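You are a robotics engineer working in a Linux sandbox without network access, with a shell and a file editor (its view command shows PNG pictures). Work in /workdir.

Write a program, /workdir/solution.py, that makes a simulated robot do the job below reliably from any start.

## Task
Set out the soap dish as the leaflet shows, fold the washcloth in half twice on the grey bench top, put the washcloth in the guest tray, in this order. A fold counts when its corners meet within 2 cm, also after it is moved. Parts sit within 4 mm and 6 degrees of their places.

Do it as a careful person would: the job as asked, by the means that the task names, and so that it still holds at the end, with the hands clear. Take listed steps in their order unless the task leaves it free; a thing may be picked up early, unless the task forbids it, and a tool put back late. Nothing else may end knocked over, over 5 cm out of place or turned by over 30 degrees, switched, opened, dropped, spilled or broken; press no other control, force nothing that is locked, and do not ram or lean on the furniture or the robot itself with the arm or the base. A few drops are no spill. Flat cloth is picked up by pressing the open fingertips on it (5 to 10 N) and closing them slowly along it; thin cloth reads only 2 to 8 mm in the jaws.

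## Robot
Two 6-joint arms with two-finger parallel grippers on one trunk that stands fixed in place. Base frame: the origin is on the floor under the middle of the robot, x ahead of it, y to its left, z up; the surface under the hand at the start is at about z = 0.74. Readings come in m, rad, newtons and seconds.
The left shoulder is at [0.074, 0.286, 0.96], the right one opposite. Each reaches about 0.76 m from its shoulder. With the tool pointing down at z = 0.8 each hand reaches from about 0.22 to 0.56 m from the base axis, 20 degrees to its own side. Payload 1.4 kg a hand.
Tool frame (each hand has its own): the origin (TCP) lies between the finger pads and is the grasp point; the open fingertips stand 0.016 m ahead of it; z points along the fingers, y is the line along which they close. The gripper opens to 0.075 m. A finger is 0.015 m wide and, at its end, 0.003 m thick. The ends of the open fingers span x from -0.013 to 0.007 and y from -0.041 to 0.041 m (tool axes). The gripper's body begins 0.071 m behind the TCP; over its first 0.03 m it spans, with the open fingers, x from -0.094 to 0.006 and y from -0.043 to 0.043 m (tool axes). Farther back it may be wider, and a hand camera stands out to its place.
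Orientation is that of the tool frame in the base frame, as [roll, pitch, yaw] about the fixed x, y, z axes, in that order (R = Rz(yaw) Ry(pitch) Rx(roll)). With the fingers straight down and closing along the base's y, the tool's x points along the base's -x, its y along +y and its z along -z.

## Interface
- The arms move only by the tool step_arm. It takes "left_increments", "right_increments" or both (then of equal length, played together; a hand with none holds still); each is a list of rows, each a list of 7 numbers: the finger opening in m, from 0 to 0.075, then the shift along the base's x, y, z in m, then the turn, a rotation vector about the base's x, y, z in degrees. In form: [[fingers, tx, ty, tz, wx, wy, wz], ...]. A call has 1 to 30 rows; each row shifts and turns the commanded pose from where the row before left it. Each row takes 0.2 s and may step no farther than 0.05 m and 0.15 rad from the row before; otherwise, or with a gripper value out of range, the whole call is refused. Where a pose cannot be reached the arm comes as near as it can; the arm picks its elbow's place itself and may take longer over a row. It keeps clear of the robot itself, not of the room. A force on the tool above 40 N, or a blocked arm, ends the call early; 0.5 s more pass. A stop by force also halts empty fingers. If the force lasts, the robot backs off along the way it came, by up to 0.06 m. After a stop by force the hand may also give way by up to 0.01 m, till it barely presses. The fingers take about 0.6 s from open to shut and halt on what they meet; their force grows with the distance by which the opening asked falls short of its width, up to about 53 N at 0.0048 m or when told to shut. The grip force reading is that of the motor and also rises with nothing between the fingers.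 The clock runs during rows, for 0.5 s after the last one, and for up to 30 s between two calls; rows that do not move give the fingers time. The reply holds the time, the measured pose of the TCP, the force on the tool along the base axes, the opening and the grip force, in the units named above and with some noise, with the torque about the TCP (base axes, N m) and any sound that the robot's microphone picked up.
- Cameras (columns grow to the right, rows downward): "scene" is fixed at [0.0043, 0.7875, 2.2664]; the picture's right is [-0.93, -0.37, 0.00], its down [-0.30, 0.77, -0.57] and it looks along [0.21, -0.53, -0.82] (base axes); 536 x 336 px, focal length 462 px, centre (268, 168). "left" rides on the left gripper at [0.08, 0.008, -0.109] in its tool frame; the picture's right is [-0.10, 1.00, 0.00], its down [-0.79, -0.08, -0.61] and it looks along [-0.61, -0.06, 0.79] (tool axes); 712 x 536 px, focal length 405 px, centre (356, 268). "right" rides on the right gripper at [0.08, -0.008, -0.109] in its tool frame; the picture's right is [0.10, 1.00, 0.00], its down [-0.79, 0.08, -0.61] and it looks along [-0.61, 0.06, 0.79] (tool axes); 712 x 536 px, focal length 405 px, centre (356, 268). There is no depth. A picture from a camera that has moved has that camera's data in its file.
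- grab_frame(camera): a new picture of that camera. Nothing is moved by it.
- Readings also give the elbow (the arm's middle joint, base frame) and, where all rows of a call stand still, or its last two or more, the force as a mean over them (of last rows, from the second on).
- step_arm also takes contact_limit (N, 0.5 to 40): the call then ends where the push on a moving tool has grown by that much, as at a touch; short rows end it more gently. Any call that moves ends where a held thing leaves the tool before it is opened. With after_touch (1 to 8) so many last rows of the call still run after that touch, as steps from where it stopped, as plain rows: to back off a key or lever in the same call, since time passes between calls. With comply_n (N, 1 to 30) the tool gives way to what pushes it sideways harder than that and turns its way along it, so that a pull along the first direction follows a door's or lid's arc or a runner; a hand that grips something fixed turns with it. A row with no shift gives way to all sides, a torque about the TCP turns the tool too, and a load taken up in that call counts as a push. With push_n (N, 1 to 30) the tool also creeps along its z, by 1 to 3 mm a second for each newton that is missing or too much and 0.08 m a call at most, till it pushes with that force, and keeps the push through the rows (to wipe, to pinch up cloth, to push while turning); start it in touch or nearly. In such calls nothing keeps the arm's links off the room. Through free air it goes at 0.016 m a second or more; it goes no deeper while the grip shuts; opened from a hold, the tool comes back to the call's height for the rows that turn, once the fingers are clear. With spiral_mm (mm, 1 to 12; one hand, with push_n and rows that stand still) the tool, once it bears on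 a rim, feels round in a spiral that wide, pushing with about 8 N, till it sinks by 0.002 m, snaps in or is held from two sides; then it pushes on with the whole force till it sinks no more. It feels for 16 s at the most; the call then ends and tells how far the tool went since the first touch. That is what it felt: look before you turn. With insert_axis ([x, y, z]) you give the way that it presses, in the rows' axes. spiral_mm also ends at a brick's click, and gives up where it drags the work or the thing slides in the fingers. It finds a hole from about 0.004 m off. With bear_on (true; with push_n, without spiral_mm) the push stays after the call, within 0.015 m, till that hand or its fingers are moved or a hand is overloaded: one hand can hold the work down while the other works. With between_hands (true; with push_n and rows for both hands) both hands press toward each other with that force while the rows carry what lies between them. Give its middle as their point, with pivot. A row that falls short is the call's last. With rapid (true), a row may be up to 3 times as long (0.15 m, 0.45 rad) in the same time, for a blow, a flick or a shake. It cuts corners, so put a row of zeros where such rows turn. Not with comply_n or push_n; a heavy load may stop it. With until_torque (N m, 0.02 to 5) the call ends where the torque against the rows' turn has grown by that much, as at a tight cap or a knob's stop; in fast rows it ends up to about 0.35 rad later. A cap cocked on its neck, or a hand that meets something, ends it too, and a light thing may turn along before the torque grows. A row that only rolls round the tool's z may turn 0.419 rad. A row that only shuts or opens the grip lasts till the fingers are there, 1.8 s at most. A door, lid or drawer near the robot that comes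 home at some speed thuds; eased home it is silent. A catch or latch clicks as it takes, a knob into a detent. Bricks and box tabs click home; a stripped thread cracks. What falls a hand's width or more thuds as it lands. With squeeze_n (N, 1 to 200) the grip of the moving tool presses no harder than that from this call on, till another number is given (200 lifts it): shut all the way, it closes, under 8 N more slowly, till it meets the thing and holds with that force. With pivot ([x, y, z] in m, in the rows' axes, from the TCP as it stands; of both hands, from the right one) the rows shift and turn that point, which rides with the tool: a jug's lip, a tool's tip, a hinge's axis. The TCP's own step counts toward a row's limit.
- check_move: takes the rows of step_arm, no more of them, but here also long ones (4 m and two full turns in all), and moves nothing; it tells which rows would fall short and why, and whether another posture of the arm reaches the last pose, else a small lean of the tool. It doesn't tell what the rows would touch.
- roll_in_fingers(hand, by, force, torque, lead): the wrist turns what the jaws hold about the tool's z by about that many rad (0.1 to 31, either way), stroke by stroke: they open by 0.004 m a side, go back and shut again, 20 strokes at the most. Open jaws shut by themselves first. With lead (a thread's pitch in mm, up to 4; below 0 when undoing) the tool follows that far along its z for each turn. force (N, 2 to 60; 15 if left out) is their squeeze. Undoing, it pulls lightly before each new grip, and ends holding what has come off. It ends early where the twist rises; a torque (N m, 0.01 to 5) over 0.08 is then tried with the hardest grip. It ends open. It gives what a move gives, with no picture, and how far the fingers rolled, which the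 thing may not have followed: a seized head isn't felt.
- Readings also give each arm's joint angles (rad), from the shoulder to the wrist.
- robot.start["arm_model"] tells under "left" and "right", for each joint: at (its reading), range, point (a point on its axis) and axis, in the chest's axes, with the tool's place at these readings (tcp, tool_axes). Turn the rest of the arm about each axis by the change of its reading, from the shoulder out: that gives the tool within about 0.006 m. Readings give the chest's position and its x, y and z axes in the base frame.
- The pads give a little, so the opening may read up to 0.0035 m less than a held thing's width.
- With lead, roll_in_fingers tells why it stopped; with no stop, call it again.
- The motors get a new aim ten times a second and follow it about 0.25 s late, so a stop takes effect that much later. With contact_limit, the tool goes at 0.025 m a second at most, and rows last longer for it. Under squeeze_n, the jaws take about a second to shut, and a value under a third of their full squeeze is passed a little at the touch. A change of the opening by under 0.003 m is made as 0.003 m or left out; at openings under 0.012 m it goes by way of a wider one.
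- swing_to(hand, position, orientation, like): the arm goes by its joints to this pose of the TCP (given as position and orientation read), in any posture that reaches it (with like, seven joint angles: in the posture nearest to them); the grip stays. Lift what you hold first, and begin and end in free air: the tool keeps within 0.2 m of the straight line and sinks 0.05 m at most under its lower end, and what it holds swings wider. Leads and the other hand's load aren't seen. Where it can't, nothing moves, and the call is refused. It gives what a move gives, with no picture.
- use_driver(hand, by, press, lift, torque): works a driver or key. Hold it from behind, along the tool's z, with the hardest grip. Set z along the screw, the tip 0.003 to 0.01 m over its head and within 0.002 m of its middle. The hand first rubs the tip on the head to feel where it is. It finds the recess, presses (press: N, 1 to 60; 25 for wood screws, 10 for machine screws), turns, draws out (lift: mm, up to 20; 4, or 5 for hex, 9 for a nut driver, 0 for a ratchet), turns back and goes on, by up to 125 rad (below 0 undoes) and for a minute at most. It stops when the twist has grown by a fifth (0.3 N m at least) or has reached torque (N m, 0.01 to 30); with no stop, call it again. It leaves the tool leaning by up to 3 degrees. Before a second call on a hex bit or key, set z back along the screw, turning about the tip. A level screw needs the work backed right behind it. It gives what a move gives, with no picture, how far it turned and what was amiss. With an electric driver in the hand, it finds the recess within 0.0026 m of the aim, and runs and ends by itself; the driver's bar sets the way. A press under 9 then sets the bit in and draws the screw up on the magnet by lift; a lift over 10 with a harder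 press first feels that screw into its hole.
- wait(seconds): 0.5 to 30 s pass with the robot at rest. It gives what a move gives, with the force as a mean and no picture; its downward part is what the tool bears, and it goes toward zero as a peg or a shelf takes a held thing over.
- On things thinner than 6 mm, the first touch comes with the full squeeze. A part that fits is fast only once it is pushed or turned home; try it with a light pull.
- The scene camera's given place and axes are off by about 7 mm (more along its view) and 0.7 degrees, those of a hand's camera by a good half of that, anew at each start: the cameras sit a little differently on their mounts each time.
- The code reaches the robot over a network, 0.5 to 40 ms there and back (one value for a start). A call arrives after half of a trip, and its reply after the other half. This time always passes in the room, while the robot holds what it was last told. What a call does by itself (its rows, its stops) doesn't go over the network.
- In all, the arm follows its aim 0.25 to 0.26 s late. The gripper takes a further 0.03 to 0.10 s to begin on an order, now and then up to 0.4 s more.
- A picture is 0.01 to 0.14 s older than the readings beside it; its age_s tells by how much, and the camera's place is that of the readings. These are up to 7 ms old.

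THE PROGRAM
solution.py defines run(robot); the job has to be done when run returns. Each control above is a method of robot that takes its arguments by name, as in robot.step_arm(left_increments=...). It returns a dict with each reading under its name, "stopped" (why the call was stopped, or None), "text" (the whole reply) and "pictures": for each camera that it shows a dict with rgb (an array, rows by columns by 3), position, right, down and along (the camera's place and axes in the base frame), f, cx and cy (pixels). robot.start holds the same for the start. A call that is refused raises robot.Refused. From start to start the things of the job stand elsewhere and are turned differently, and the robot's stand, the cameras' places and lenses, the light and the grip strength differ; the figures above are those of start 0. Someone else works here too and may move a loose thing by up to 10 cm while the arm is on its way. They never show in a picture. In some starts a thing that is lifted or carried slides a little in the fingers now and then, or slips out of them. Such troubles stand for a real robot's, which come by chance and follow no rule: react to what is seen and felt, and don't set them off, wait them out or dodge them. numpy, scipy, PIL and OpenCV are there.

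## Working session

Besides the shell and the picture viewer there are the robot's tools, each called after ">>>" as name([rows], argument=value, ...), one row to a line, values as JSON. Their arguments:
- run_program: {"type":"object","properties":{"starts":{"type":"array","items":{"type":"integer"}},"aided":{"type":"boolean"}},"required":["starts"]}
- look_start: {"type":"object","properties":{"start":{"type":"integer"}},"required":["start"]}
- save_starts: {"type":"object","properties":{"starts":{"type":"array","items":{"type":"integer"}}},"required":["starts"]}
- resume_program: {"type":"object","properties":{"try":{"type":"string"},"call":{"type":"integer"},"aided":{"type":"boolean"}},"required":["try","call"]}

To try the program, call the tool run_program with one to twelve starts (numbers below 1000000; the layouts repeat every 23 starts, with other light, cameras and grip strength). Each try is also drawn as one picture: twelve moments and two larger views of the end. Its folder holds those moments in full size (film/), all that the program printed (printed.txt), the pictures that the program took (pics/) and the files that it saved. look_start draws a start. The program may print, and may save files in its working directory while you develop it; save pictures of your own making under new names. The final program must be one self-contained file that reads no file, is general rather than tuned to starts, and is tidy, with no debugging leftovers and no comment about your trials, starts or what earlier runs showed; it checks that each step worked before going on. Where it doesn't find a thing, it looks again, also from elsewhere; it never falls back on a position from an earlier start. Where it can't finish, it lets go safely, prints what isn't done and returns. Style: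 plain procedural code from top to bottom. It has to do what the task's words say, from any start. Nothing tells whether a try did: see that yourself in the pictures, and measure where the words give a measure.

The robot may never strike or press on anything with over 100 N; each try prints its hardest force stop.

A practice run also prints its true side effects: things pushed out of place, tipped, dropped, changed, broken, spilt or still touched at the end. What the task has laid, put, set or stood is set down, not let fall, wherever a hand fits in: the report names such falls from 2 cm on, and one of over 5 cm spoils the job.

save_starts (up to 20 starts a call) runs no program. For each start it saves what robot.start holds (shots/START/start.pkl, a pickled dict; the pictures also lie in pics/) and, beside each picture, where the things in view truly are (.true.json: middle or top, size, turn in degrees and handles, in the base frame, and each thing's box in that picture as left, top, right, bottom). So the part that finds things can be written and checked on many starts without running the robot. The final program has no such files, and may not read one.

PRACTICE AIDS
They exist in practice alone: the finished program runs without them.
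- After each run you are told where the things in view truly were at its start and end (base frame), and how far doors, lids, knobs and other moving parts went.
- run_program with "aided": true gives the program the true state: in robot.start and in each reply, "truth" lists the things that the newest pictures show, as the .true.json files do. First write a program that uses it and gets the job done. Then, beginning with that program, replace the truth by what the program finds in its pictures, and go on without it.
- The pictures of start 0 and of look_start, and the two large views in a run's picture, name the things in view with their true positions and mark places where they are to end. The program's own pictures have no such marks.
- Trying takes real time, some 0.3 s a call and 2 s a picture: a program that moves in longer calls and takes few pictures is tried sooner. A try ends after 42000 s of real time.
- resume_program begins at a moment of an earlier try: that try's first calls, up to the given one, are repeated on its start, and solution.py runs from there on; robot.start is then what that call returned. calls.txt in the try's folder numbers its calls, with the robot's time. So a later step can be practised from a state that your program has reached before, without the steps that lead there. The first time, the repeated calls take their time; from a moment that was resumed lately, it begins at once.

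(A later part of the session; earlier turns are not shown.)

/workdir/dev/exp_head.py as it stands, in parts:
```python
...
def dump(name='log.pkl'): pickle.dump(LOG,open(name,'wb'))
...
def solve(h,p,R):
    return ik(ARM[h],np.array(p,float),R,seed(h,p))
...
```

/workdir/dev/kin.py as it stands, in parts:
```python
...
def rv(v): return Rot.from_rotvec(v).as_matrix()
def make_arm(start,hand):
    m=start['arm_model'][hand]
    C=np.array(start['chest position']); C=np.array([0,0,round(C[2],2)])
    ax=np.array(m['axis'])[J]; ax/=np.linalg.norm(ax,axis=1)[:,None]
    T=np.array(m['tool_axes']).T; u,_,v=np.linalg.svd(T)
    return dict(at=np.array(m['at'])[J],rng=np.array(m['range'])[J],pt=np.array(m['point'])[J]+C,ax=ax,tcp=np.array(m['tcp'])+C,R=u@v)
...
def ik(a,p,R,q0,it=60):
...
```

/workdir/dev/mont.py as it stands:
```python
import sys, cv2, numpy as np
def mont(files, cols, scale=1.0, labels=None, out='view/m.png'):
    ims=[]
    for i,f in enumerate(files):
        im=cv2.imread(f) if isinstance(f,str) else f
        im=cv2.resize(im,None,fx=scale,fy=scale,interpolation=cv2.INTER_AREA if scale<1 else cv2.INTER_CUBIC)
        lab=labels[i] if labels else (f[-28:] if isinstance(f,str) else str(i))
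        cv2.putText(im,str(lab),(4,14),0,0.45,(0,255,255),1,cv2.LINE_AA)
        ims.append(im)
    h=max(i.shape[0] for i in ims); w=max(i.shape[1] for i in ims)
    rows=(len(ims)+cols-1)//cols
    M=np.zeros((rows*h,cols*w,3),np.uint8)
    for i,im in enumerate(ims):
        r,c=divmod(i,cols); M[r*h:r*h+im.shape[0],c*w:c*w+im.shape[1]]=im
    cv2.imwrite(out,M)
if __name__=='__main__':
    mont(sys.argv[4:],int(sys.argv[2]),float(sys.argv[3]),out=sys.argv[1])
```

```bash
cd /workdir; cat > dev/an1.py <<'EOF'
import sys,re; sys.path.insert(0,'/workdir/dev')
from kin import *
import matplotlib; matplotlib.use('Agg'); import matplotlib.pyplot as plt
EOF
python3 dev/an1.py; python3 - <<'EOF'
import sys,re; sys.path.insert(0,'/workdir/dev')
from kin import *
np.set_printoptions(precision=3,suppress=True,linewidth=200)
for run in('005_start5',):
    L=pickle.load(open(f'/workdir/runs/{run}/log.pkl','rb'))
    lines=[l for l in open(f'/workdir/runs/{run}/printed.txt') if ' err ' in l]
    st=L[0][1]; R={round(r['time_s'],1):r for t,r in L if t!='pic'}
    prev={h:np.array(st[h+'_joint angles'])[J] for h in('left','right')}
    for l in lines:
        t=float(l.split()[0]);h=l.split()[1];m=re.findall(r'\[([^\]]*)\]',l)
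        r=R[min(R,key=lambda k:abs(k-t))]
        ep=np.array(m[0].split(),float)/1000;er=np.radians(np.array(m[1].split(),float))
        p=np.array(r[h+'_position'])-ep;Rm=rv(-er)@Rot.from_euler('xyz',r[h+'_orientation']).as_matrix()
        q=np.array(r[h+'_joint angles'])[J]
        qc,_=ik(make_arm(st,h),p,Rm,q)
        print(h[0],'dq',np.round(q-prev[h],2),'cmd-meas',np.round((qc-q)*1000).astype(int)); prev[h]=q
EOF
```

```text
l dq [-0.78 -0.11  0.3  -0.16  0.01 -0.73] cmd-meas [ -6 -17   8 -14  -5 -50]
r dq [-0.75 -0.46  0.4  -0.16 -0.11  0.02] cmd-meas [ -8 -13  22 -29 -22  12]
r dq [ 0.05  0.61 -0.78  0.25 -0.02 -0.68] cmd-meas [  6  22 -30  36 -10 -44]
r dq [-0.34 -0.54  0.62  0.03 -0.21 -1.56] cmd-meas [ -8 -17  19 -14 -21 -55]
r dq [ 0.8   1.01 -0.93  0.02  0.54  0.57] cmd-meas [  2  24 -36  25  43  30]
r dq [-0.38 -0.43  0.54 -0.13 -0.36 -0.46] cmd-meas [ -5 -30  29 -35 -47 -51]
r dq [ 0.07 -0.91  0.59 -0.12  0.16  0.8 ] cmd-meas [  3 -16  20 -21  20  41]
r dq [ 0.    1.03 -0.67 -0.11 -0.01  2.44] cmd-meas [ -5  20 -24  -4 -10  32]
r dq [ 0.04 -0.47  0.34  0.12  0.14 -0.93] cmd-meas [  8 -20  20   8  18 -48]
r dq [ 0.21  0.6  -0.57  0.11  0.22  0.88] cmd-meas [  4  20 -23  19  28  55]
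r dq [ 0.44 -0.59  0.51  0.03  0.05  0.09] cmd-meas [  7 -19  19 -12  21  13]
r dq [-0.45  0.4  -0.08 -0.34 -0.07 -0.95] cmd-meas [ -6  16 -17 -27 -18 -59]
r dq [-0.25 -0.1  -0.21  0.46 -0.32  0.5 ] cmd-meas [ -5 -19 -23  29 -26  36]
r dq [ 0.26 -0.14  0.55 -0.51  0.22  0.45] cmd-meas [  4 -31  23 -60  37  39]
r dq [ 0.19 -0.15  0.06 -0.17 -0.04 -2.07] cmd-meas [  6 -24  18 -14 -11 -46]
r dq [-0.44  0.19 -0.35  0.1  -0.24 -0.4 ] cmd-meas [ -6  22 -24  32 -36 -36]
r dq [-0.15 -0.16  0.09  0.35 -0.04  1.28] cmd-meas [-10 -23  16  15 -13  40]
r dq [ 0.12  0.49 -0.56  0.04 -0.05 -1.15] cmd-meas [  4  26 -27  14 -10 -44]
r dq [ 0.01 -0.29  0.3  -0.07 -0.03  0.82] cmd-meas [  6 -24  20 -18 -11  49]
r dq [ 0.07  0.68 -0.84  0.23  0.14  0.7 ] cmd-meas [  7  33 -46  51  18  41]
r dq [-0.34 -0.73  1.   -0.42 -0.22 -2.05] cmd-meas [ -8 -24  18 -18 -17 -36]
r dq [ 0.14  0.44 -0.52  0.45  0.01  2.64] cmd-meas [  7  25 -23  21  12  48]
r dq [ 0.2  -0.32  0.14  0.02  0.11 -2.95] cmd-meas [  3 -30  18  -9  12 -47]
r dq [-0.96 -0.31  0.47 -0.1   0.11  0.51] cmd-meas [ -9 -24  18 -15  12  23]
l dq [ 1.12  0.25 -0.38 -0.25 -0.15  0.38] cmd-meas [  3  15 -17 -18  -9  16]
l dq [ 0.22  0.37 -0.35 -0.02  0.21  0.2 ] cmd-meas [  5  21 -32  -4  35  32]
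l dq [ 0.06 -0.6   0.59 -0.04  0.05  0.38] cmd-meas [  8 -20  18 -23  13  40]
l dq [-0.06  0.71 -0.7   0.16 -0.05  0.33] cmd-meas [ -4  28 -49  46 -14  33]
l dq [ 0.08  0.14 -0.11 -0.17  0.24 -0.58] cmd-meas [  6  18  -7 -24  17 -18]
l dq [-0.   -0.24 -0.05  0.34 -0.38 -0.26] cmd-meas [  3 -16 -18  23 -18 -14]
l dq [ 0.01  0.01  0.   -0.13 -0.01  0.4 ] cmd-meas [  6  20  15 -24  -5  28]
l dq [-0.1  -0.22  0.4  -0.13  0.   -0.41] cmd-meas [ -4 -23  24 -34   4 -61]
l dq [-0.02 -0.07  0.13 -0.08  0.09 -0.16] cmd-meas [ -4 -25  16 -26  23 -26]
l dq [ 0.26  0.16 -0.1  -0.06  0.17  1.06] cmd-meas [  4  19 -17 -19  19  57]
l dq [-0.05  0.17 -0.22  0.25 -0.1   1.  ] cmd-meas [ -4  20 -15  21 -13  47]
l dq [-0.12  0.09 -0.16 -0.   -0.11  0.15] cmd-meas [ -3  29 -28 -14 -23  21]
l dq [-0.03  0.08 -0.28  0.08  0.06 -2.14] cmd-meas [ -6  24 -27  19  10 -47]
l dq [-0.03 -0.18  0.19  0.12 -0.27 -0.5 ] cmd-meas [ -7 -31  24  17 -27 -38]
l dq [ 0.15 -0.03  0.14 -0.17  0.17  0.7 ] cmd-meas [  4 -32  16 -26  23  54]
l dq [-0.01  0.    0.01 -0.11  0.14 -0.11] cmd-meas [ -6 -16  25 -36  27 -38]
l dq [-0.17 -0.1   0.44 -0.31 -0.18  0.22] cmd-meas [ -5 -34  14 -41 -29  31]
l dq [ 0.24 -0.14  0.11  0.1   0.38  1.12] cmd-meas [  6 -28  15  24  28  52]
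l dq [-0.27  0.27 -0.54  0.26 -0.42 -1.08] cmd-meas [ -5  30 -33  34 -31 -53]
l dq [ 0.17  0.11 -0.34  0.16  0.02 -0.13] cmd-meas [ -8  34 -36  33  11 -17]
l dq [-0.31 -0.26  0.67 -0.28 -0.16 -0.28] cmd-meas [ -3 -26   7 -39 -33 -35]
l dq [ 0.01  0.    0.07 -0.22  0.06  0.27] cmd-meas [  6  20  24 -39  19  44]Traceback (most recent call last):
  File "/workdir/dev/an1.py", line 3, in <module>
    import matplotlib; matplotlib.use('Agg'); import matplotlib.pyplot as plt
    ^^^^^^^^^^^^^^^^^
ModuleNotFoundError: No module named 'matplotlib'
```

```bash
cd /workdir; rm dev/an1.py; cat > dev/vis.py <<'EOF'
import sys; sys.path.insert(0,'/workdir/dev')
import numpy as np, cv2, pickle
from kin import *
from scipy import ndimage as ndi
from scipy.optimize import least_squares
np.set_printoptions(precision=4,suppress=True,linewidth=200)
def camof(pic): return np.array(pic['position'],float),np.array([pic['right'],pic['down'],pic['along']],float).T
def ortho(R):
    u,_,v=np.linalg.svd(R);return u@v
def proj(pic,c,R,P):
    X=(np.asarray(P)-c)@R; z=np.maximum(X[...,2:],1e-3)
    return X[...,:2]/z*pic['f']+[pic['cx']-0.5,pic['cy']-0.5]
def rz(a): return rv([0,0,a])
def tray_model(deck=0.013,px=0.0495,py=0.031,pc=0.100,y0=0.058):
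    W,L,H,t=0.103,0.142,0.026,0.006
    boxes=[([-W,-L,0],[-W+t,L,H]),([W-t,-L,0],[W,L,H]),([-W,-L,0],[W,-L+t,H]),([-W,-L,0],[W,L,0.005]),
           ([-W,y0,0],[W,pc-py,deck]),([-W,pc+py,0],[W,L,deck]),([-W,y0,0],[-px,L,deck]),([px,y0,0],[W,L,deck])]
    E=[]
    def add(a,b,out,kind): E.append((a,b,out,kind))
    for s in(-1,1):
        add([s*W,-L,H],[s*W,L,H],[s,0,1],0); add([s*W,-L,0],[s*W,L,0],[s,0,-1],0)
        add([s*(W-t),-L+t,H],[s*(W-t),L,H],[-s,0,1],1)
        add([s*px,pc-py,deck],[s*px,pc+py,deck],[-s,0,1],2); add([-px,pc+s*py,deck],[px,pc+s*py,deck],[0,-s,1],2)
    add([-W,-L,H],[W,-L,H],[0,-1,1],0);add([-W,-L,0],[W,-L,0],[0,-1,-1],0)
    add([-W+t,L,deck],[W-t,L,deck],[0,1,1],0);add([-W,L,0],[W,L,0],[0,1,-1],0)
    add([-W+t,-L+t,H],[W-t,-L+t,H],[0,1,1],1);add([-W+t,y0,deck],[W-t,y0,deck],[0,-1,1],3)
    return np.array(boxes),E
def samples(E,step):
    P=[];D=[];O=[];K=[]
    for a,b,o,k in E:
        a=np.array(a,float);b=np.array(b,float);n=max(2,int(round(np.linalg.norm(b-a)/step)))
        for i in range(n): P.append(a+(b-a)*(i+0.5)/n);D.append((b-a)/np.linalg.norm(b-a));O.append(o);K.append(k)
    return np.array(P),np.array(D),np.array(O,float),np.array(K)
def hits(boxes,c,P,lo,hi):
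    d=P-c; d=np.where(abs(d)<1e-9,1e-9,d)
    t1=(boxes[:,None,0]+2e-4-c)/d;t2=(boxes[:,None,1]-2e-4-c)/d
    a=np.minimum(t1,t2).max(2);b=np.maximum(t1,t2).min(2)
    return ((a<b)&(b>lo)&(a<hi)).any(0)
def feats(rgb):
    f=cv2.GaussianBlur(rgb.astype(np.float32),(0,0),0.8)+6
    l=np.log(f); return np.dstack([l[...,0]-l[...,2],l.mean(2)]),f
def sample(img,uv):
    sh=uv.shape[:-1];m=uv.reshape(-1,1,2).astype(np.float32)
    m=np.pad(m[:,0],((0,(-len(m))%100),(0,0))).reshape(-1,100,2)
    o=cv2.remap(img,m[...,0].copy(),m[...,1].copy(),cv2.INTER_LINEAR,borderMode=cv2.BORDER_REPLICATE)
    return o.reshape(-1,*img.shape[2:])[:int(np.prod(sh))].reshape(*sh,*img.shape[2:])
def darkmask(rgb):
    f=cv2.GaussianBlur(rgb.astype(np.float32),(0,0),2)
    m=((f.max(2)<85)&(f[...,0]<1.3*f[...,2]+4)).astype(np.uint8);m[:190]=0
    m=cv2.morphologyEx(m,cv2.MORPH_OPEN,np.ones((5,5)))
    n,lab=cv2.connectedComponents(m);m=np.isin(lab,[l for l in np.unique(lab[-20:,300:400]) if l]).astype(np.uint8)
    return cv2.dilate(m,np.ones((13,13)))>0
def meas_tray(pic,F,occ,c,R,model,rng,kinds=(0,)):
    boxes,E=model;P,D,O,K=samples(E,0.006)
    ok=~hits(boxes,c,P,0,0.995)&np.isin(K,kinds)
    ok&=(K!=0)|~hits(boxes,c,P,0,9)
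    uv=proj(pic,c,R,P);t=proj(pic,c,R,P+1e-3*D)-uv;t/=np.linalg.norm(t,axis=1)[:,None]+1e-12
    n=np.c_[-t[:,1],t[:,0]]
    Oh=O.copy(); Oh[K>0,2]=0
    n*=np.sign(((proj(pic,c,R,P+1e-3*Oh)-uv)*n).sum(1))[:,None]
    H,W=occ.shape;ok&=(uv[:,0]>4)&(uv[:,0]<W-5)&(uv[:,1]>4)&(uv[:,1]<H-5)&(((P-c)@R)[:,2]>0.03)
    s=np.arange(-rng,rng+0.1,0.5)
    G=uv[:,None,None]+n[:,None,None]*s[None,:,None,None]+t[:,None,None]*np.arange(-3,4,1.5)[None,None,:,None]
    pr=sample(F,G).mean(2);pr=np.where((K==0)[:,None],pr[...,0],pr[...,1])
    g=np.zeros_like(pr);g[:,2:-2]=pr[:,:-4]-pr[:,4:]
    g[sample(occ.astype(np.float32),G[:,:,2])>0]=0
    i=np.clip(g.argmax(1),3,len(s)-4);r=np.arange(len(P));a,b,d=g[r,i-1],g[r,i],g[r,i+1]
    off=s[i]+0.25*np.clip((a-d)/np.minimum(a-2*b+d,-1e-6),-1,1)
    ok&=(b>0.10)&(a>0)&(d>0)
    return np.where(ok)[0],(uv+n*off[:,None])[ok],n[ok],P[ok],K[ok]
def fit_tray_cam(pic,c,R,model,sched=(50,40,30,20,12,8,5,3,3),kinds=(0,)):
    F,_=feats(pic['rgb']);occ=darkmask(pic['rgb']);x=np.zeros(6)
    def cam(x): return c+x[:3],rv(x[3:])@R
    for rng in sched:
        idx,q,n,P,K=meas_tray(pic,F,occ,*cam(x),model,rng,kinds if rng<=5 else(0,))
        sg=max(0.4,rng/8)
        f=lambda x:np.r_[((proj(pic,*cam(x),P)-q)*n).sum(1)/sg,x[:3]/0.012,x[3:]/0.08]
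        o=least_squares(f,x,loss='cauchy',x_scale=[.01]*3+[.03]*3);x=o.x
    cov=np.linalg.inv(o.jac.T@o.jac)
    return cam(x),(idx,q,n,P,K),o.fun[:-6]*sg,np.sqrt(np.diag(cov))
def draw_model(im,pic,c,R,model,col=(0,255,255)):
    boxes,E=model;P,D,O,K=samples(E,0.003);ok=~hits(boxes,c,P,0,0.995)
    for u in proj(pic,c,R,P[ok]): cv2.circle(im,(int(round(np.clip(u[0],-9,9999))),int(round(np.clip(u[1],-9,9999)))),0,col,-1)
def thing(truth,name): return [t for t in truth if t['name']==name and ('centre' in t)][0]
EOF
cat > dev/cal1.py <<'EOF'
from vis import *
from mont import mont
for run in sys.argv[1:]:
    L=pickle.load(open(f'/workdir/runs/{run}/log.pkl','rb'));st=L[0][1];tr=thing(st['truth'],'guest tray')
    T=np.array(tr['centre'][:2]+[0.74]);Rt=rz(np.radians(tr['yaw']));M=tray_model();ims=[];out=[]
    for t,r in L:
        if t!='pic':continue
        pic=r['pic'];c,R=camof(pic);R=ortho(R);c0=Rt.T@(c-T);R0=Rt.T@R
        (c1,R1),m,res,sd=fit_tray_cam(pic,c0,R0,M,kinds=(0,1))
        ct=Rt@c1+T;Rtrue=Rt@R1
        print(r['cam'][0],'dc',np.round((ct-c)*1000,1),'dR',np.round(np.degrees(Rot.from_matrix(Rtrue@R.T).as_rotvec()),2),len(res),round(np.median(abs(res)),2),np.round(sd[:3].max()*1000,1))
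        im=pic['rgb'][...,::-1].copy();draw_model(im,pic,c0,R0,M,(255,0,255));draw_model(im,pic,c1,R1,M);ims.append(im[:400])
        out.append(dict(r=r,c=ct,R=Rtrue,sd=sd,res=np.median(abs(res)),ct=c1,Rt=R1))
    pickle.dump((st,out),open(f'/workdir/runs/{run}/cal.pkl','wb'))
mont(ims[:4]+ims[22:26],2,1,out='/workdir/view/m.png')
EOF
cd dev; python3 cal1.py 005_start9 >/tmp/a; python3 cal1.py 005_start5
```

```text
r dc [-0.4 -0.8 -7.1] dR [-3.97  2.31  3.46] 216 0.15 0.5
r dc [11.3 -3.9  2.3] dR [-3.06  2.3   3.18] 194 0.19 1.3
r dc [14.5  1.6 -0.8] dR [-0.98  2.48  3.73] 218 0.18 0.8
r dc [14.7  9.   1.5] dR [-3.66  1.8   4.19] 123 0.11 0.9
r dc [12.9  6.4  0.2] dR [-2.81  2.3   3.68] 187 0.16 0.7
r dc [11.1 -4.2  4.6] dR [-4.02  2.04  3.59] 235 0.12 0.8
r dc [ -5.3   3.7 -14.7] dR [-4.4   2.7   3.92] 121 0.26 0.7
r dc [ 5.  -4.8 -5.9] dR [-3.91  2.44  2.6 ] 182 0.16 0.8
r dc [-6.3 -7.6 -9.9] dR [-4.72  2.49  4.39] 186 0.18 0.5
r dc [ -0.5 -12.3 -17.9] dR [-6.42  0.35  3.38] 254 0.27 0.7
r dc [ 3.  -5.4 -2.7] dR [-5.27  2.15  2.7 ] 183 0.33 0.7
r dc [-1.  -5.9 -9. ] dR [-2.81  2.53  4.82] 90 0.11 2.4
r dc [ -6.3  -6.5 -13.8] dR [-4.88  2.83  4.  ] 129 0.18 0.6
r dc [10.3 -1.4  1.3] dR [-5.57  0.55  2.43] 181 0.18 0.7
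r dc [10.   1.9  3.3] dR [-4.09  1.76  2.56] 179 0.13 0.7
r dc [ 1.6 -4.6 -5.8] dR [-3.15  2.    4.46] 158 0.13 3.2
r dc [10.8  1.1  3.1] dR [-3.4   1.73  2.95] 177 0.15 0.7
r dc [ 9.2 -7.  -3.4] dR [-3.71  2.03  3.85] 156 0.12 2.3
r dc [ -3.   -1.5 -29.3] dR [-7.28  7.16  4.12] 125 0.21 1.9
r dc [10.3  3.5  0.1] dR [-2.26  2.39  3.05] 219 0.16 0.7
r dc [  7.2   2.2 -10.6] dR [-2.23  3.79  4.4 ] 113 0.33 1.8
r dc [12.6  2.3 -1.3] dR [-2.19  2.17  3.26] 172 0.21 1.0
l dc [-2.3 10.7  6.7] dR [0.94 0.02 3.17] 224 0.28 1.0
l dc [-3.6  2.1 10.5] dR [ 0.84 -0.16  3.11] 200 0.21 0.6
l dc [-6.7  4.8 10.5] dR [ 0.53 -0.7   3.33] 247 0.2 0.8
l dc [-5.  -4.2 -2.9] dR [ 1.09 -2.23  2.98] 172 0.24 1.6
l dc [-17.2   3.9   8.4] dR [ 0.27 -1.79  3.55] 141 0.19 1.1
l dc [-0.4  1.7 12.5] dR [ 1.49 -0.26  3.77] 229 0.17 0.7
l dc [-6.7 -1.6 -1.3] dR [ 1.2  -1.33  3.9 ] 220 0.13 1.0
l dc [-5.   0.4 12. ] dR [1.11 0.42 4.29] 256 0.3 0.7
l dc [-4.4  3.  10.2] dR [0.5  0.29 3.46] 236 0.34 0.9
l dc [-9.4 -1.5 -4.3] dR [ 0.44 -2.15  3.53] 209 0.18 0.6
l dc [-10.7  -5.5  -5.6] dR [ 1.12 -2.84  3.09] 164 0.21 0.8
l dc [-8.3 -7.  -5.1] dR [ 1.85 -1.94  3.4 ] 127 0.13 1.0
l dc [-1.8 -3.3 10.4] dR [0.94 0.4  3.97] 203 0.25 0.7
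l dc [-7.1 -1.7  6.6] dR [ 2.32 -1.25  3.94] 237 0.22 0.6
l dc [-3.2  2.  11.1] dR [ 1.53 -0.26  3.07] 246 0.32 0.7
l dc [-6.7 -0.8 11.8] dR [0.53 0.48 3.66] 218 0.34 0.6
l dc [-6.7  1.7  7.2] dR [ 1.7  -0.32  3.25] 210 0.26 0.6
l dc [-8.1 -2.1 -6. ] dR [ 0.05 -2.49  3.2 ] 192 0.17 0.5
l dc [-2.5 -1.4  9.4] dR [1.42 0.21 4.22] 207 0.24 0.8
l dc [-9.7 -7.1  7.9] dR [ 1.85 -0.67  3.97] 199 0.38 1.2
l dc [-4.1  6.9  3.3] dR [1.5  0.19 3.64] 205 0.24 0.8
l dc [-0.6  4.1  8.4] dR [1.55 0.79 3.19] 211 0.34 0.7
```

View /workdir/view/m.png

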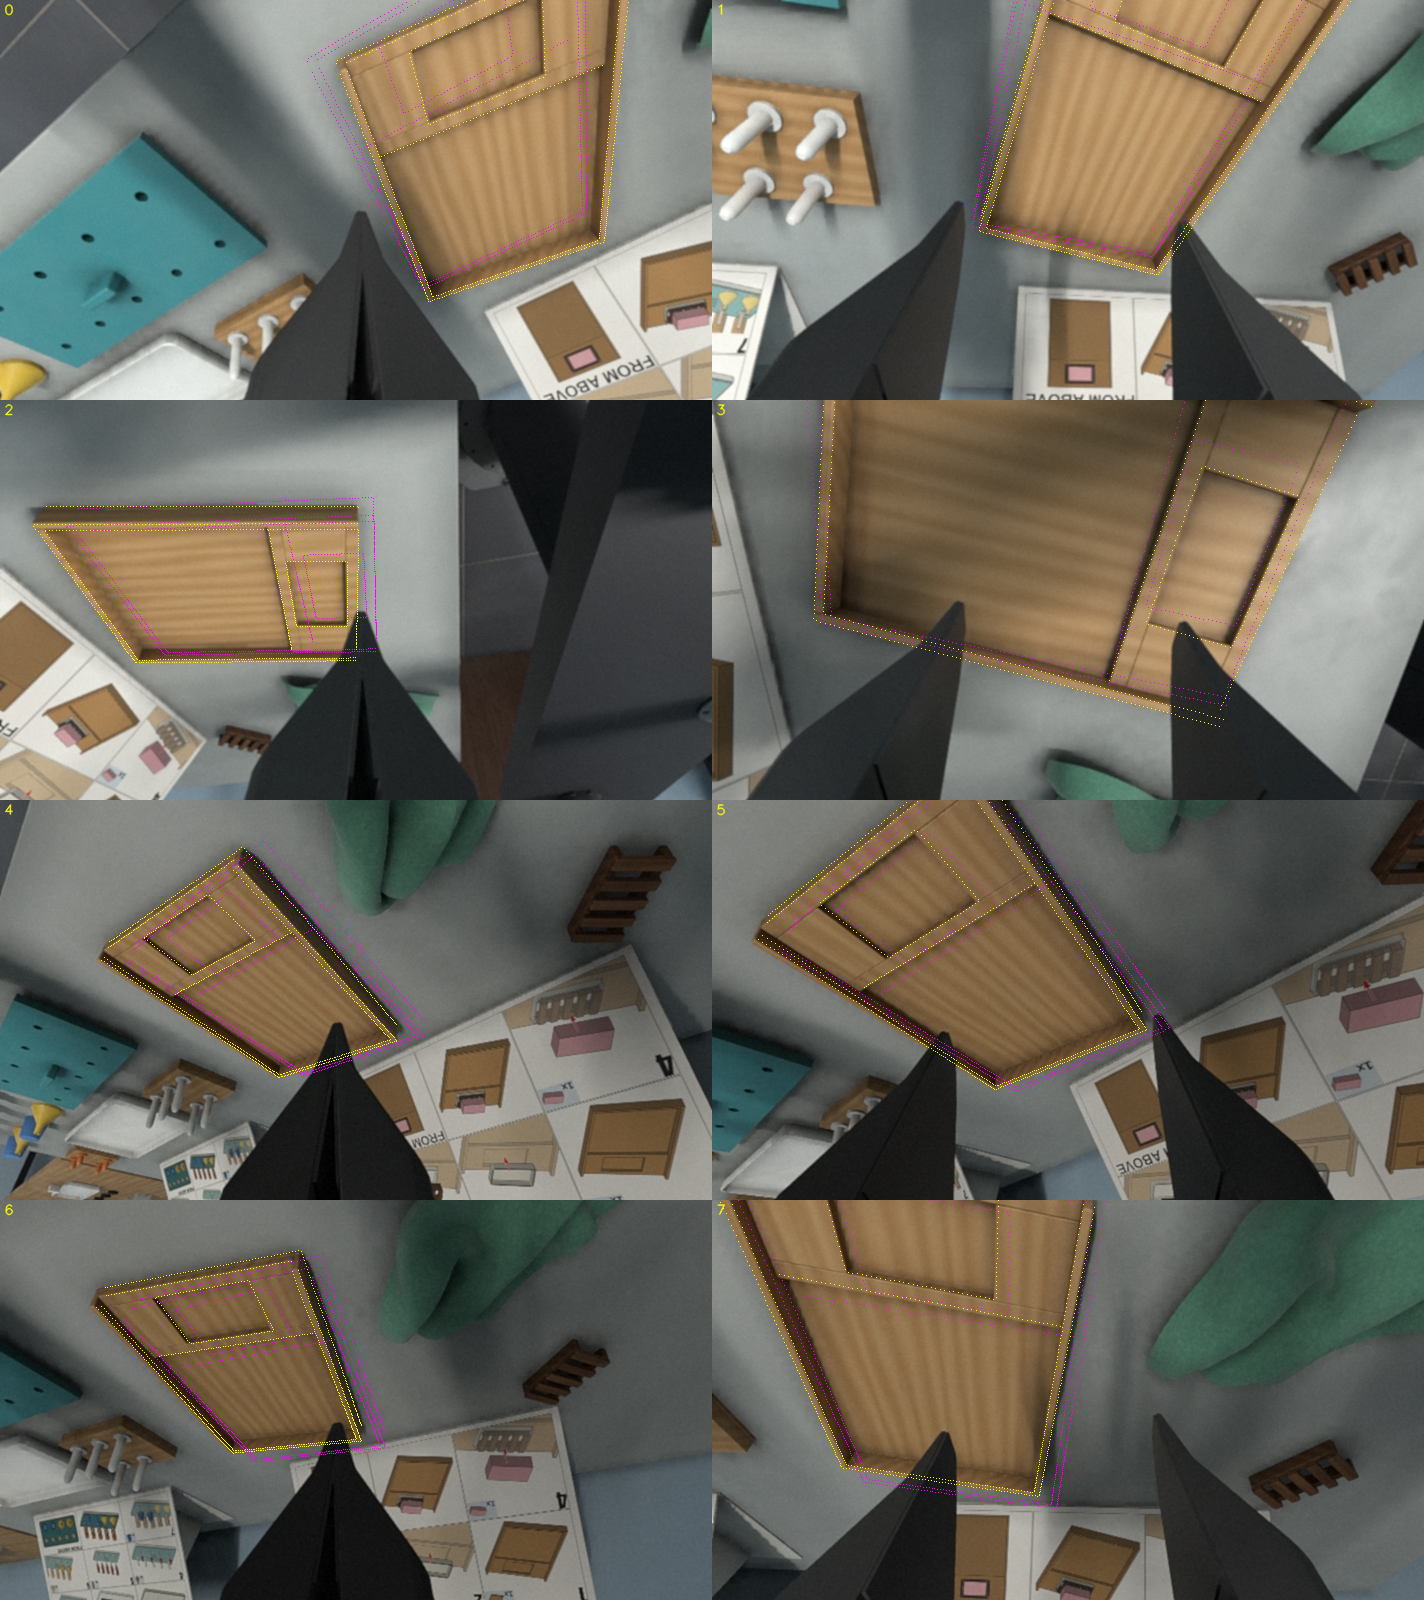

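```bash
cd /workdir/dev; cat > cal2.py <<'EOF'
from vis import *
from scipy.optimize import least_squares
def load(run,h):
    st,out=pickle.load(open(f'/workdir/runs/{run}/cal.pkl','rb'));a=make_arm(st,h);D=[];prev=np.array(st[h+'_joint angles'])[J]
    for o in out:
        r=o['r']
        if r['cam']!=h:continue
        rd=r['read'];q=np.array(rd[h+'_joint angles'])[J];p=np.array(rd[h+'_position']);Rt=Rot.from_euler('xyz',rd[h+'_orientation']).as_matrix()
        c,R=camof(r['pic']);R=ortho(R)
        D.append(dict(q=q,dq=q-prev,p=p,Rt=Rt,c0=c,R0=R,c=o['c'],R=o['R'],sd=o['sd'],cp=Rt.T@(c-p),cR=Rt.T@R));prev=q
    return a,D
if __name__=='__main__':
  for run in sys.argv[1:]:
    for h in('right','left'):
        a,D=load(run,h)
        print(run,h,'cam in tool spread',np.std([d['cp'] for d in D],0)*1000)
        for d in D:
            Rt=d['R']@d['cR'].T;p=d['c']-Rt@d['cp']
            w=Rot.from_matrix(Rt@d['Rt'].T).as_rotvec()
            pp,RR,P,A=fk(a,d['q'],True);Jm=np.r_[np.cross(A,d['p']-P).T,A.T]
            e=np.linalg.solve(Jm,np.r_[p-d['p'],w])
            print(' q',np.round(d['q'],1),'dp',np.round((p-d['p'])*1000),'wtool',np.round(np.degrees(d['Rt'].T@w),1),'dq',np.round(np.degrees(e),1),np.sign(d['dq']).astype(int))
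EOF
python3 cal2.py 005_start5
```

```text
005_start5 right cam in tool spread [0.3627 0.6042 0.3223]
 q [ 0.  -0.2  2.   1.1  1.5  0.8] dp [-2. -3. -8.] wtool [ 4.2 -0.1 -3.9] dq [ 2.   2.4 -1.2  1.4  3.5 -2.3] [-1 -1  1 -1 -1  1]
 q [0.1 0.5 1.2 1.4 1.5 0.1] dp [ 6. -4. -2.] wtool [ 2.7  2.7 -3.2] dq [ 0.7  4.7 -6.5  4.7  2.5 -2.8] [ 1  1 -1  1 -1 -1]
 q [-0.3 -0.1  1.8  1.4  1.2 -1.5] dp [ 4.  2. -4.] wtool [-3.1  1.8 -2.9] dq [ 1.7  3.  -2.   1.8  1.5 -2.1] [-1 -1  1  1 -1 -1]
 q [ 0.5  0.9  0.9  1.4  1.8 -0.9] dp [ 7.  1. -2.] wtool [-0.4  3.5 -4.7] dq [ 0.7  5.2 -7.9  5.5  2.4 -3.4] [ 1  1 -1  1  1  1]
 q [ 0.2  0.5  1.4  1.3  1.4 -1.4] dp [ 3.  1. -4.] wtool [-2.6  3.2 -3.1] dq [ 1.2  3.4 -3.8  3.5  2.5 -2.4] [-1 -1  1 -1 -1 -1]
 q [ 0.2 -0.4  2.   1.2  1.6 -0.6] dp [ 4. -5. -3.] wtool [-0.   3.4 -4.7] dq [ 0.9  2.7 -1.1  1.3  2.1 -3.9] [ 1 -1  1 -1  1  1]
 q [0.2 0.6 1.3 1.  1.6 1.9] dp [-5. -3. -9.] wtool [ 2.6 -4.  -4.4] dq [ 0.7  3.1 -4.2  4.7  3.1 -3.7] [ 0  1 -1 -1 -1  1]
 q [0.3 0.1 1.7 1.2 1.7 0.9] dp [ 4. -7. -6.] wtool [ 3.9 -0.4 -3.5] dq [ 0.2  3.5 -3.1  2.5  2.7 -2.8] [ 1 -1  1  1  1 -1]
 q [0.5 0.8 1.1 1.3 1.9 1.8] dp [ -1. -10.  -3.] wtool [ 1.7 -3.4 -5.7] dq [-0.1  2.7 -4.   4.   2.9 -4.8] [ 1  1 -1  1  1  1]
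 q [0.9 0.2 1.6 1.3 2.  1.9] dp [  4. -15.  -9.] wtool [ 2.  -4.3 -5.5] dq [-0.6  1.9 -0.4  1.9  3.3 -4.6] [ 1 -1  1  1  1  1]
 q [0.5 0.6 1.5 1.  1.9 1. ] dp [ 3. -8. -1.] wtool [ 4.4 -1.1 -4.4] dq [ 0.4  3.4 -4.8  4.7  3.5 -2.8] [-1  1 -1 -1 -1 -1]
 q [0.2 0.5 1.3 1.4 1.6 1.5] dp [ 1. -9. -6.] wtool [ 3.2 -2.1 -4.8] dq [-0.2  3.7 -4.   3.3  2.4 -4.9] [-1 -1 -1  1 -1  1]
 q [0.5 0.3 1.9 0.9 1.8 1.9] dp [ -4. -11.  -7.] wtool [ 2.4 -3.9 -5.2] dq [-0.2  2.5 -2.2  3.4  2.8 -4.5] [ 1 -1  1 -1  1  1]
 q [ 0.7  0.2  1.9  0.7  1.8 -0.1] dp [ 7. -6. -6.] wtool [ 2.6  3.5 -4.2] dq [ 0.4  3.6 -2.6  2.3  3.2 -3.2] [ 1 -1  1 -1 -1 -1]
 q [ 0.2  0.4  1.6  0.8  1.5 -0.5] dp [ 4. -0. -4.] wtool [ 0.6  3.6 -3.6] dq [ 1.2  3.3 -3.8  3.2  2.9 -2.6] [-1  1 -1  1 -1 -1]
 q [0.1 0.2 1.7 1.2 1.5 0.7] dp [ 0. -5. -7.] wtool [ 3.6  0.2 -4.5] dq [ 0.9  2.9 -2.4  2.   2.7 -3.8] [-1 -1  1  1 -1  1]
 q [ 0.2  0.7  1.1  1.2  1.4 -0.4] dp [ 4. -1. -3.] wtool [ 1.3  3.6 -3. ] dq [ 1.   4.2 -6.2  4.7  2.8 -2.3] [ 1  1 -1  1 -1 -1]
 q [0.2 0.4 1.4 1.2 1.4 0.4] dp [ 5. -7. -7.] wtool [ 3.7  2.1 -3.8] dq [ 0.3  4.4 -5.   4.1  2.6 -4.1] [ 1 -1  1 -1 -1  1]
 q [0.3 1.1 0.6 1.4 1.6 1.1] dp [-12. -11. -30.] wtool [10.1 -0.2 -4.4] dq [  0.9  14.1 -21.4  16.2   4.8  -3.7] [ 1  1 -1  1  1  1]
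 q [-0.1  0.4  1.6  1.   1.3 -0.9] dp [ 2.  4. -6.] wtool [-1.5  3.1 -2.9] dq [ 1.5  2.8 -2.8  2.8  2.  -2.1] [-1 -1  1 -1 -1 -1]
 q [0.1 0.8 1.1 1.4 1.3 1.7] dp [ 3. -4. -7.] wtool [ 4.4 -3.1 -3.1] dq [  0.3   7.8 -12.3   9.3   2.5  -4. ] [ 1  1 -1  1  1  1]
 q [ 0.3  0.5  1.2  1.4  1.4 -1.2] dp [ 4. -2. -5.] wtool [-2.4  2.3 -3. ] dq [ 0.3  3.4 -3.8  3.4  1.4 -3. ] [ 1 -1  1  1  1 -1]
005_start5 left cam in tool spread [0.2317 0.6449 0.2171]
 q [ 0.6  0.3  1.4  1.1  1.4 -0.1] dp [ 2. 16.  5.] wtool [-1.8  0.4 -2.7] dq [-1.8 -1.1  0.1  1.4  1.2  1. ] [ 1  1 -1 -1 -1 -1]
 q [0.8 0.7 1.1 1.1 1.6 0.1] dp [ 1.  8. 10.] wtool [-1.7  0.5 -2.7] dq [-0.4 -0.5 -1.4  2.6  1.6  2.3] [ 1  1 -1 -1  1  1]
 q [0.8 0.1 1.7 1.  1.7 0.4] dp [-3. 12. 11.] wtool [-2.  -0.7 -2.7] dq [-0.3 -2.1 -0.4  2.6  2.   2.5] [ 1 -1  1 -1  1  1]
 q [0.8 0.8 1.  1.2 1.6 0.8] dp [-1.  3.  1.] wtool [-1.6 -2.5 -2.4] dq [ 0.7 -2.2  3.5 -2.   3.1  3.1] [-1  1 -1  1 -1  1]
 q [0.8 0.9 0.9 1.  1.9 0.2] dp [-12.  11.  11.] wtool [-2.6 -0.6 -3. ] dq [ 0.8 -5.8  8.4 -2.4  2.9  3.7] [ 1  1 -1 -1  1 -1]
 q [ 0.8  0.7  0.8  1.3  1.5 -0.1] dp [ 6.  8. 10.] wtool [-2.2  0.8 -3.3] dq [-0.7  1.9 -5.9  4.7  2.   2.6] [-1 -1 -1  1 -1 -1]
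 q [0.8 0.7 0.8 1.2 1.5 0.3] dp [ 0.  6. -1.] wtool [-3.  -1.3 -2.8] dq [ 0.4 -2.5  4.2 -2.   3.4  3.2] [ 1  1  1 -1 -1  1]
 q [ 0.7  0.5  1.2  1.1  1.5 -0.1] dp [ 1.  7. 10.] wtool [-2.   0.9 -3.9] dq [-0.4  0.2 -2.8  3.3  1.9  3.4] [-1 -1  1 -1  1 -1]
 q [ 0.7  0.4  1.3  1.   1.6 -0.2] dp [1. 8. 9.] wtool [-1.3  0.9 -3.1] dq [-0.6 -0.2 -1.9  2.7  1.2  2.6] [-1 -1  1 -1  1 -1]
 q [1.  0.6 1.2 0.9 1.8 0.8] dp [-5.  6. -0.] wtool [-1.9 -2.6 -2.6] dq [ 1.2 -2.7  4.3 -1.8  3.7  3.6] [ 1  1 -1 -1  1  1]
 q [0.9 0.7 1.  1.2 1.7 1.8] dp [-8.  1. -1.] wtool [ 1.4 -3.3 -2.5] dq [ 2.1 -3.   5.  -2.4  3.9  4.6] [-1  1 -1  1 -1  1]
 q [0.8 0.8 0.9 1.2 1.5 2. ] dp [-7.  0. -2.] wtool [ 1.4 -3.2 -2.5] dq [ 1.9 -2.8  4.9 -2.1  4.   4.4] [-1  1 -1 -1 -1  1]
 q [ 0.8  0.9  0.6  1.3  1.6 -0.2] dp [4. 3. 8.] wtool [-1.7  1.4 -3.5] dq [ -0.2   5.5 -12.6   8.1   1.8   3.3] [-1  1 -1  1  1 -1]
 q [ 0.8  0.7  0.8  1.4  1.3 -0.7] dp [2. 2. 2.] wtool [-2.7  2.1 -3.2] dq [ 0.7  1.  -2.4  1.2  3.6  3.9] [-1 -1  1  1 -1 -1]
 q [0.9 0.7 0.9 1.2 1.5 0. ] dp [2. 7. 9.] wtool [-2.1  0.9 -2.6] dq [-0.3  0.4 -2.9  3.4  2.   2.3] [ 1 -1  1 -1  1  1]
 q [ 0.9  0.7  0.9  1.1  1.6 -0.1] dp [-1.  4. 10.] wtool [-1.3  1.1 -3.3] dq [-0.   0.8 -4.   4.1  1.4  3.4] [-1  0  1 -1  1 -1]
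 q [0.7 0.6 1.4 0.8 1.5 0.1] dp [-2.  8.  5.] wtool [-2.7  0.3 -2.5] dq [ 0.1 -1.4  0.7  1.3  2.6  2.5] [-1 -1  1 -1 -1  1]
 q [1.  0.5 1.5 0.9 1.9 1.2] dp [-6.  5. -1.] wtool [-0.4 -3.  -2.7] dq [ 1.5 -2.4  4.  -1.9  3.5  4. ] [ 1 -1  1  1  1  1]
 q [0.7 0.7 0.9 1.2 1.4 0.2] dp [3. 6. 7.] wtool [-2.3  0.2 -3.8] dq [-0.4  0.3 -2.5  2.8  2.1  3.4] [-1  1 -1  1 -1 -1]
 q [0.9 0.8 0.6 1.3 1.5 0. ] dp [-2. -0.  6.] wtool [-3.1  0.5 -3.1] dq [ 1.   2.3 -6.   4.2  3.5  4. ] [ 1  1 -1  1  1 -1]
 q [ 0.6  0.6  1.3  1.   1.3 -0.2] dp [ 2. 12.  1.] wtool [-2.   0.5 -3.3] dq [-1.  -1.1  1.4  0.1  1.8  2.3] [-1 -1  1 -1 -1 -1]
 q [0.6 0.6 1.3 0.8 1.3 0. ] dp [ 3. 10.  5.] wtool [-2.1  0.8 -2.8] dq [-0.8 -0.  -1.5  2.7  1.8  1.8] [ 1  0  1 -1  1  1]
```

```bash
cd /workdir/dev; cat > cal3.py <<'EOF'
from cal2 import *
def grav(a,q):
    pp,RR,P,A=fk(a,q,True)
    coms=[(P[1]+P[2])/2,(P[2]+P[3])/2,(P[3]+P[4])/2,(P[4]+P[5])/2,pp+RR@[-0.035,0,-0.09]];ms=[1.4,1.0,0.45,0.4,0.7]
    tau=np.zeros(6)
    for i in range(1,6):
        for k in range(i-1,5): tau[i]+=A[i]@np.cross(coms[k]-P[i],[0,0,-9.81*ms[k]])
    return tau
def model(a,d,x,use):
    q=d['q']+x[:6]
    if 'g' in use:q=q+x[18:24]*d['tau']*0.05
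    if 'b' in use:q=q+x[24:30]*np.tanh(d['tau']/0.03)
    if 'm' in use:q=q+x[30:36]*np.sign(d['dq'])
    if 's' in use:q=q+x[36:42]*(d['q']-[0.4,0.5,1.3,1.1,1.57,0])
    p0,R0=fk(a,d['q']);p,R=fk(a,q);p=p+d['p']-p0;R=R@R0.T@d['Rt']
    if 'B' in use: Rb=rv(x[9:12]);R=Rb@R;p=p+x[6:9]+(Rb@(p-a['pt'][1])-(p-a['pt'][1]) if 'P' not in use else 0)
    return p+R@(d['cp']+x[12:15]),R@rv(x[15:18])@d['cR']
def fit(a,D,use):
    def f(x):
        r=[]
        for d in D:
            c,R=model(a,d,x,use);s=max(1,d['sd'][:3].max()/0.0008)
            r+=[(c-d['c'])/0.001/s,Rot.from_matrix(R@d['R'].T).as_rotvec()/0.003/s]
        return np.r_[np.concatenate(r),x/0.05]
    o=least_squares(f,np.zeros(42),loss='soft_l1');r=o.fun[:-42].reshape(-1,6)
    return o.x,r
if __name__=='__main__':
  for run in sys.argv[1:]:
    for h in('right','left'):
        a,D=load(run,h)
        for d in D:d['tau']=grav(a,d['q'])
        for use in('','B','BP','g','b','m','Bgb','Bgbm','Bgbs'):
            x,r=fit(a,D,use)
            print(run,h,use.ljust(5),'res',np.round(np.median(abs(r),0)*1.48,1),'off',np.round(np.degrees(x[:6]),1),'cam',np.round(x[12:15]*1000,1),np.round(np.degrees(x[15:18]),1))
            if use=='Bgbm':print('     base',np.round(x[6:9]*1000),np.round(np.degrees(x[9:12]),1),'g',np.round(np.degrees(x[18:24]*.05),1),'b',np.round(np.degrees(x[24:30]),1),'m',np.round(np.degrees(x[30:36]),1))
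EOF
python3 cal3.py 005_start5 005_start9
```

```text
005_start5 right       res [2.  1.7 4.4 2.3 0.7 2.3] off [ 0.8  2.6 -2.7  3.4  2.7 -1.7] cam [-4.7 -2.8  3.2] [ 0.2 -0.5 -1.4]
005_start5 right B     res [1.4 1.6 1.2 1.6 1.  2.1] off [ 0.6  1.   0.6  2.7  2.3 -1.6] cam [-3.5 -2.9 -2.5] [ 0.2 -0.5 -1.1]
005_start5 right BP    res [1.1 1.3 1.6 1.5 1.1 2.2] off [ 1.4  0.4  0.1  3.5  2.5 -1.9] cam [-3.4 -3.1 -3.9] [ 0.2 -0.5 -1.5]
005_start5 right g     res [2.  1.6 3.8 2.2 0.9 2.3] off [ 0.8  3.2 -2.4  3.4  2.7 -1.6] cam [-4.7 -2.8  3.3] [ 0.2 -0.6 -1.5]
005_start5 right b     res [1.6 1.8 4.4 2.5 0.8 2.1] off [ 0.8  1.3 -1.4  3.6  2.6 -1.7] cam [-4.6 -2.8  3. ] [ 0.2 -0.5 -1.4]
005_start5 right m     res [1.6 1.8 3.  2.2 1.7 0.9] off [ 0.7  2.7 -3.   3.5  2.6 -1.7] cam [-4.  -3.2  3. ] [ 0.2 -0.5 -1.5]
005_start5 right Bgb   res [1.4 1.6 1.2 2.  0.7 2.5] off [ 0.6  0.7  0.5  2.8  2.3 -1.5] cam [-3.5 -3.1 -1.4] [ 0.2 -0.5 -1.2]
005_start5 right Bgbm  res [1.2 1.4 0.9 1.  1.  0.7] off [ 0.6  0.7  0.1  3.2  2.2 -1.5] cam [-3.3 -2.7 -2.8] [ 0.2 -0.4 -1.1]
     base [13. -0. -8.] [ 0.  -1.6  0.6] g [ 0.   0.  -0.   0.1  0.  -0. ] b [-0.   0.7  0.1 -0.2  0.  -0.1] m [-0.1 -0.1  0.  -0.1 -0.3 -0.5]
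005_start5 right Bgbs  res [1.3 1.6 1.3 1.9 1.1 1.3] off [ 0.6  1.2  0.4  3.2  2.3 -1.4] cam [-3.5 -3.1 -4.2] [ 0.3 -0.4 -1.2]
005_start5 left       res [2.2 2.8 4.3 1.7 2.7 2.7] off [ 1.2  1.4 -0.6  0.1  3.5  1.8] cam [  1.4   5.3 -15.6] [ 0.9 -0.2 -2.4]
005_start5 left B     res [2.  2.5 4.6 1.  2.9 2.3] off [ 0.2  2.9  1.2 -1.6  2.5  1.8] cam [ 2.8  7.2 -5.7] [ 1.  -0.1 -1.9]
005_start5 left BP    res [2.4 2.4 4.  1.7 2.8 2.8] off [ 0.7  1.5  1.  -1.   3.5  1.5] cam [ 2.5  7.2 -7.7] [ 1.1 -0.1 -1.6]
005_start5 left g     res [2.2 2.7 4.4 1.6 2.8 2.7] off [ 1.2  1.2 -0.9  0.1  3.5  1.8] cam [  1.4   5.3 -15.5] [ 0.9 -0.2 -2.4]
005_start5 left b     res [2.3 2.9 4.4 1.6 2.7 2.3] off [ 1.2  0.7 -0.4  0.1  3.5  1.8] cam [  1.6   5.2 -15.2] [ 1.  -0.2 -2.4]
005_start5 left m     res [2.4 2.7 4.1 1.6 2.1 1.1] off [ 1.2  1.5 -0.9  0.3  3.4  1.8] cam [  1.7   5.3 -14.6] [ 0.9 -0.2 -2.4]
005_start5 left Bgb   res [2.3 2.4 4.2 1.2 2.9 2.3] off [ 0.1  1.7  0.4 -0.8  2.7  1.6] cam [ 3.1  7.3 -2.5] [ 0.9 -0.  -1.8]
005_start5 left Bgbm  res [1.7 2.3 4.  1.  3.1 1.2] off [ 0.3  1.7  0.5 -0.8  2.7  1.6] cam [ 3.   6.9 -4.8] [ 0.8  0.1 -1.9]
     base [-5. -2. 16.] [-1.6 -2.2 -0.2] g [-0.  0.  0.  0. -0. -0.] b [ 0.   1.7  0.5 -0.8  0.2 -0.2] m [-0.1  0.1 -0.  -0.1 -0.1 -0.4]
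005_start5 left Bgbs  res [1.9 2.5 3.8 1.5 2.5 2.2] off [-0.1  0.9  0.4 -0.7  2.5  1.8] cam [ 3.5  6.8 -0.4] [ 0.8  0.1 -1.9]
005_start9 right       res [2.  1.8 2.  1.4 2.1 3.2] off [ 0.5  1.4 -2.9  3.6  2.3  2.2] cam [1.1 5.5 9.3] [-0.  -0.3  1.5]
005_start9 right B     res [1.2 1.2 0.9 1.3 2.1 3.3] off [ 0.1  0.1 -0.3  2.6  2.4  2.3] cam [1.4 4.1 2.7] [-0.1 -0.3  1.1]
005_start9 right BP    res [1.3 1.3 1.  1.4 2.3 2.8] off [-0.1 -0.2 -0.4  2.7  1.8  2.6] cam [1.3 4.4 1.9] [-0.1 -0.3  1.4]
005_start9 right g     res [1.7 1.7 1.2 1.2 2.7 3.2] off [ 0.4  1.9 -3.6  3.5  2.3  2.2] cam [1.2 5.6 9.4] [-0.  -0.4  1.5]
005_start9 right b     res [2.  1.6 2.1 1.6 2.  3. ] off [ 0.4  0.7 -1.5  4.4  2.3  2.2] cam [1.2 5.5 9.8] [-0.  -0.4  1.6]
005_start9 right m     res [1.5 1.7 1.4 1.2 1.8 1.1] off [ 0.5  1.5 -3.5  4.   2.3  2.3] cam [ 2.1  5.1 11.3] [ 0.1 -0.3  1.5]
005_start9 right Bgb   res [1.3 1.2 0.8 1.7 2.2 2.7] off [ 0.1  0.5 -0.2  3.2  2.3  2.2] cam [1.9 4.1 6.4] [-0.1 -0.3  1.2]
005_start9 right Bgbm  res [1.1 0.8 0.7 1.2 1.4 0.9] off [ 0.   0.5 -0.5  3.6  2.4  2.1] cam [2.2 3.6 6.8] [-0.1 -0.2  1.2]
     base [ 8.  5. -0.] [ 0.3 -1.2  0. ] g [-0.   0.   0.1  0.1  0.   0. ] b [ 0.   0.5 -0.5 -1.   0.3  0.3] m [-0.  -0.1  0.  -0.2 -0.  -0.4]
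005_start9 right Bgbs  res [0.9 1.5 0.8 1.4 2.  1.5] off [ 0.2  0.4 -0.4  4.4  2.2  2.3] cam [1.9 4.3 8.6] [-0.2 -0.4  1.2]
005_start9 left       res [1.9 2.1 2.5 1.2 2.6 2.1] off [-0.2 -0.5  1.7  0.2  0.8  1.8] cam [ 1.3 -7.6 -0.1] [-0.4 -0.1 -2.4]
005_start9 left B     res [1.9 1.6 1.5 1.3 3.  2.2] off [ 0.  -1.7  1.9  0.3 -0.1  2.3] cam [ 1.4 -6.9 -5.6] [-0.4 -0.1 -2.6]
005_start9 left BP    res [2.2 1.9 2.3 1.3 2.9 2.2] off [-0.2 -0.9  1.5  0.5  0.7  2.3] cam [ 1.  -7.3 -5.5] [-0.4 -0.1 -2.9]
005_start9 left g     res [1.9 2.1 2.8 1.2 2.6 2.1] off [-0.2 -1.   1.8  0.2  0.8  1.9] cam [ 1.2 -7.5  0.2] [-0.4 -0.1 -2.4]
005_start9 left b     res [2.4 2.  2.6 1.3 2.9 1.3] off [-0.2 -0.3  0.6  0.3  0.6  2. ] cam [ 1.5 -7.4  2.5] [-0.5 -0.1 -2.3]
005_start9 left m     res [2.2 1.6 2.6 1.  2.5 1.9] off [-0.3 -0.4  1.5  0.3  0.7  2. ] cam [ 1.4 -7.3  0.2] [-0.6 -0.  -2.1]
005_start9 left Bgb   res [2.1 1.8 1.3 1.3 2.7 1.3] off [-0.1 -1.   0.9  0.4 -0.4  2.4] cam [ 2.1 -6.8  0.5] [-0.5 -0.  -2.4]
005_start9 left Bgbm  res [1.6 1.6 1.8 0.8 2.7 2.1] off [-0.  -0.8  0.8  0.5 -0.3  2.6] cam [ 2.  -6.1 -2.7] [-0.6  0.  -2.2]
     base [ 6. -0. -7.] [ 0.5 -1.1  0. ] g [-0.   0.1 -0.  -0.  -0.   0. ] b [-0.  -0.8  0.8  0.5  0.1  0.3] m [-0.1  0.   0.1 -0.  -0.3 -0.3]
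005_start9 left Bgbs  res [2.  1.8 1.1 1.1 3.2 1. ] off [ 0.1 -0.5  0.8  0.6 -0.3  2.5] cam [ 2.  -7.   0.2] [-0.4 -0.  -2.4]
```

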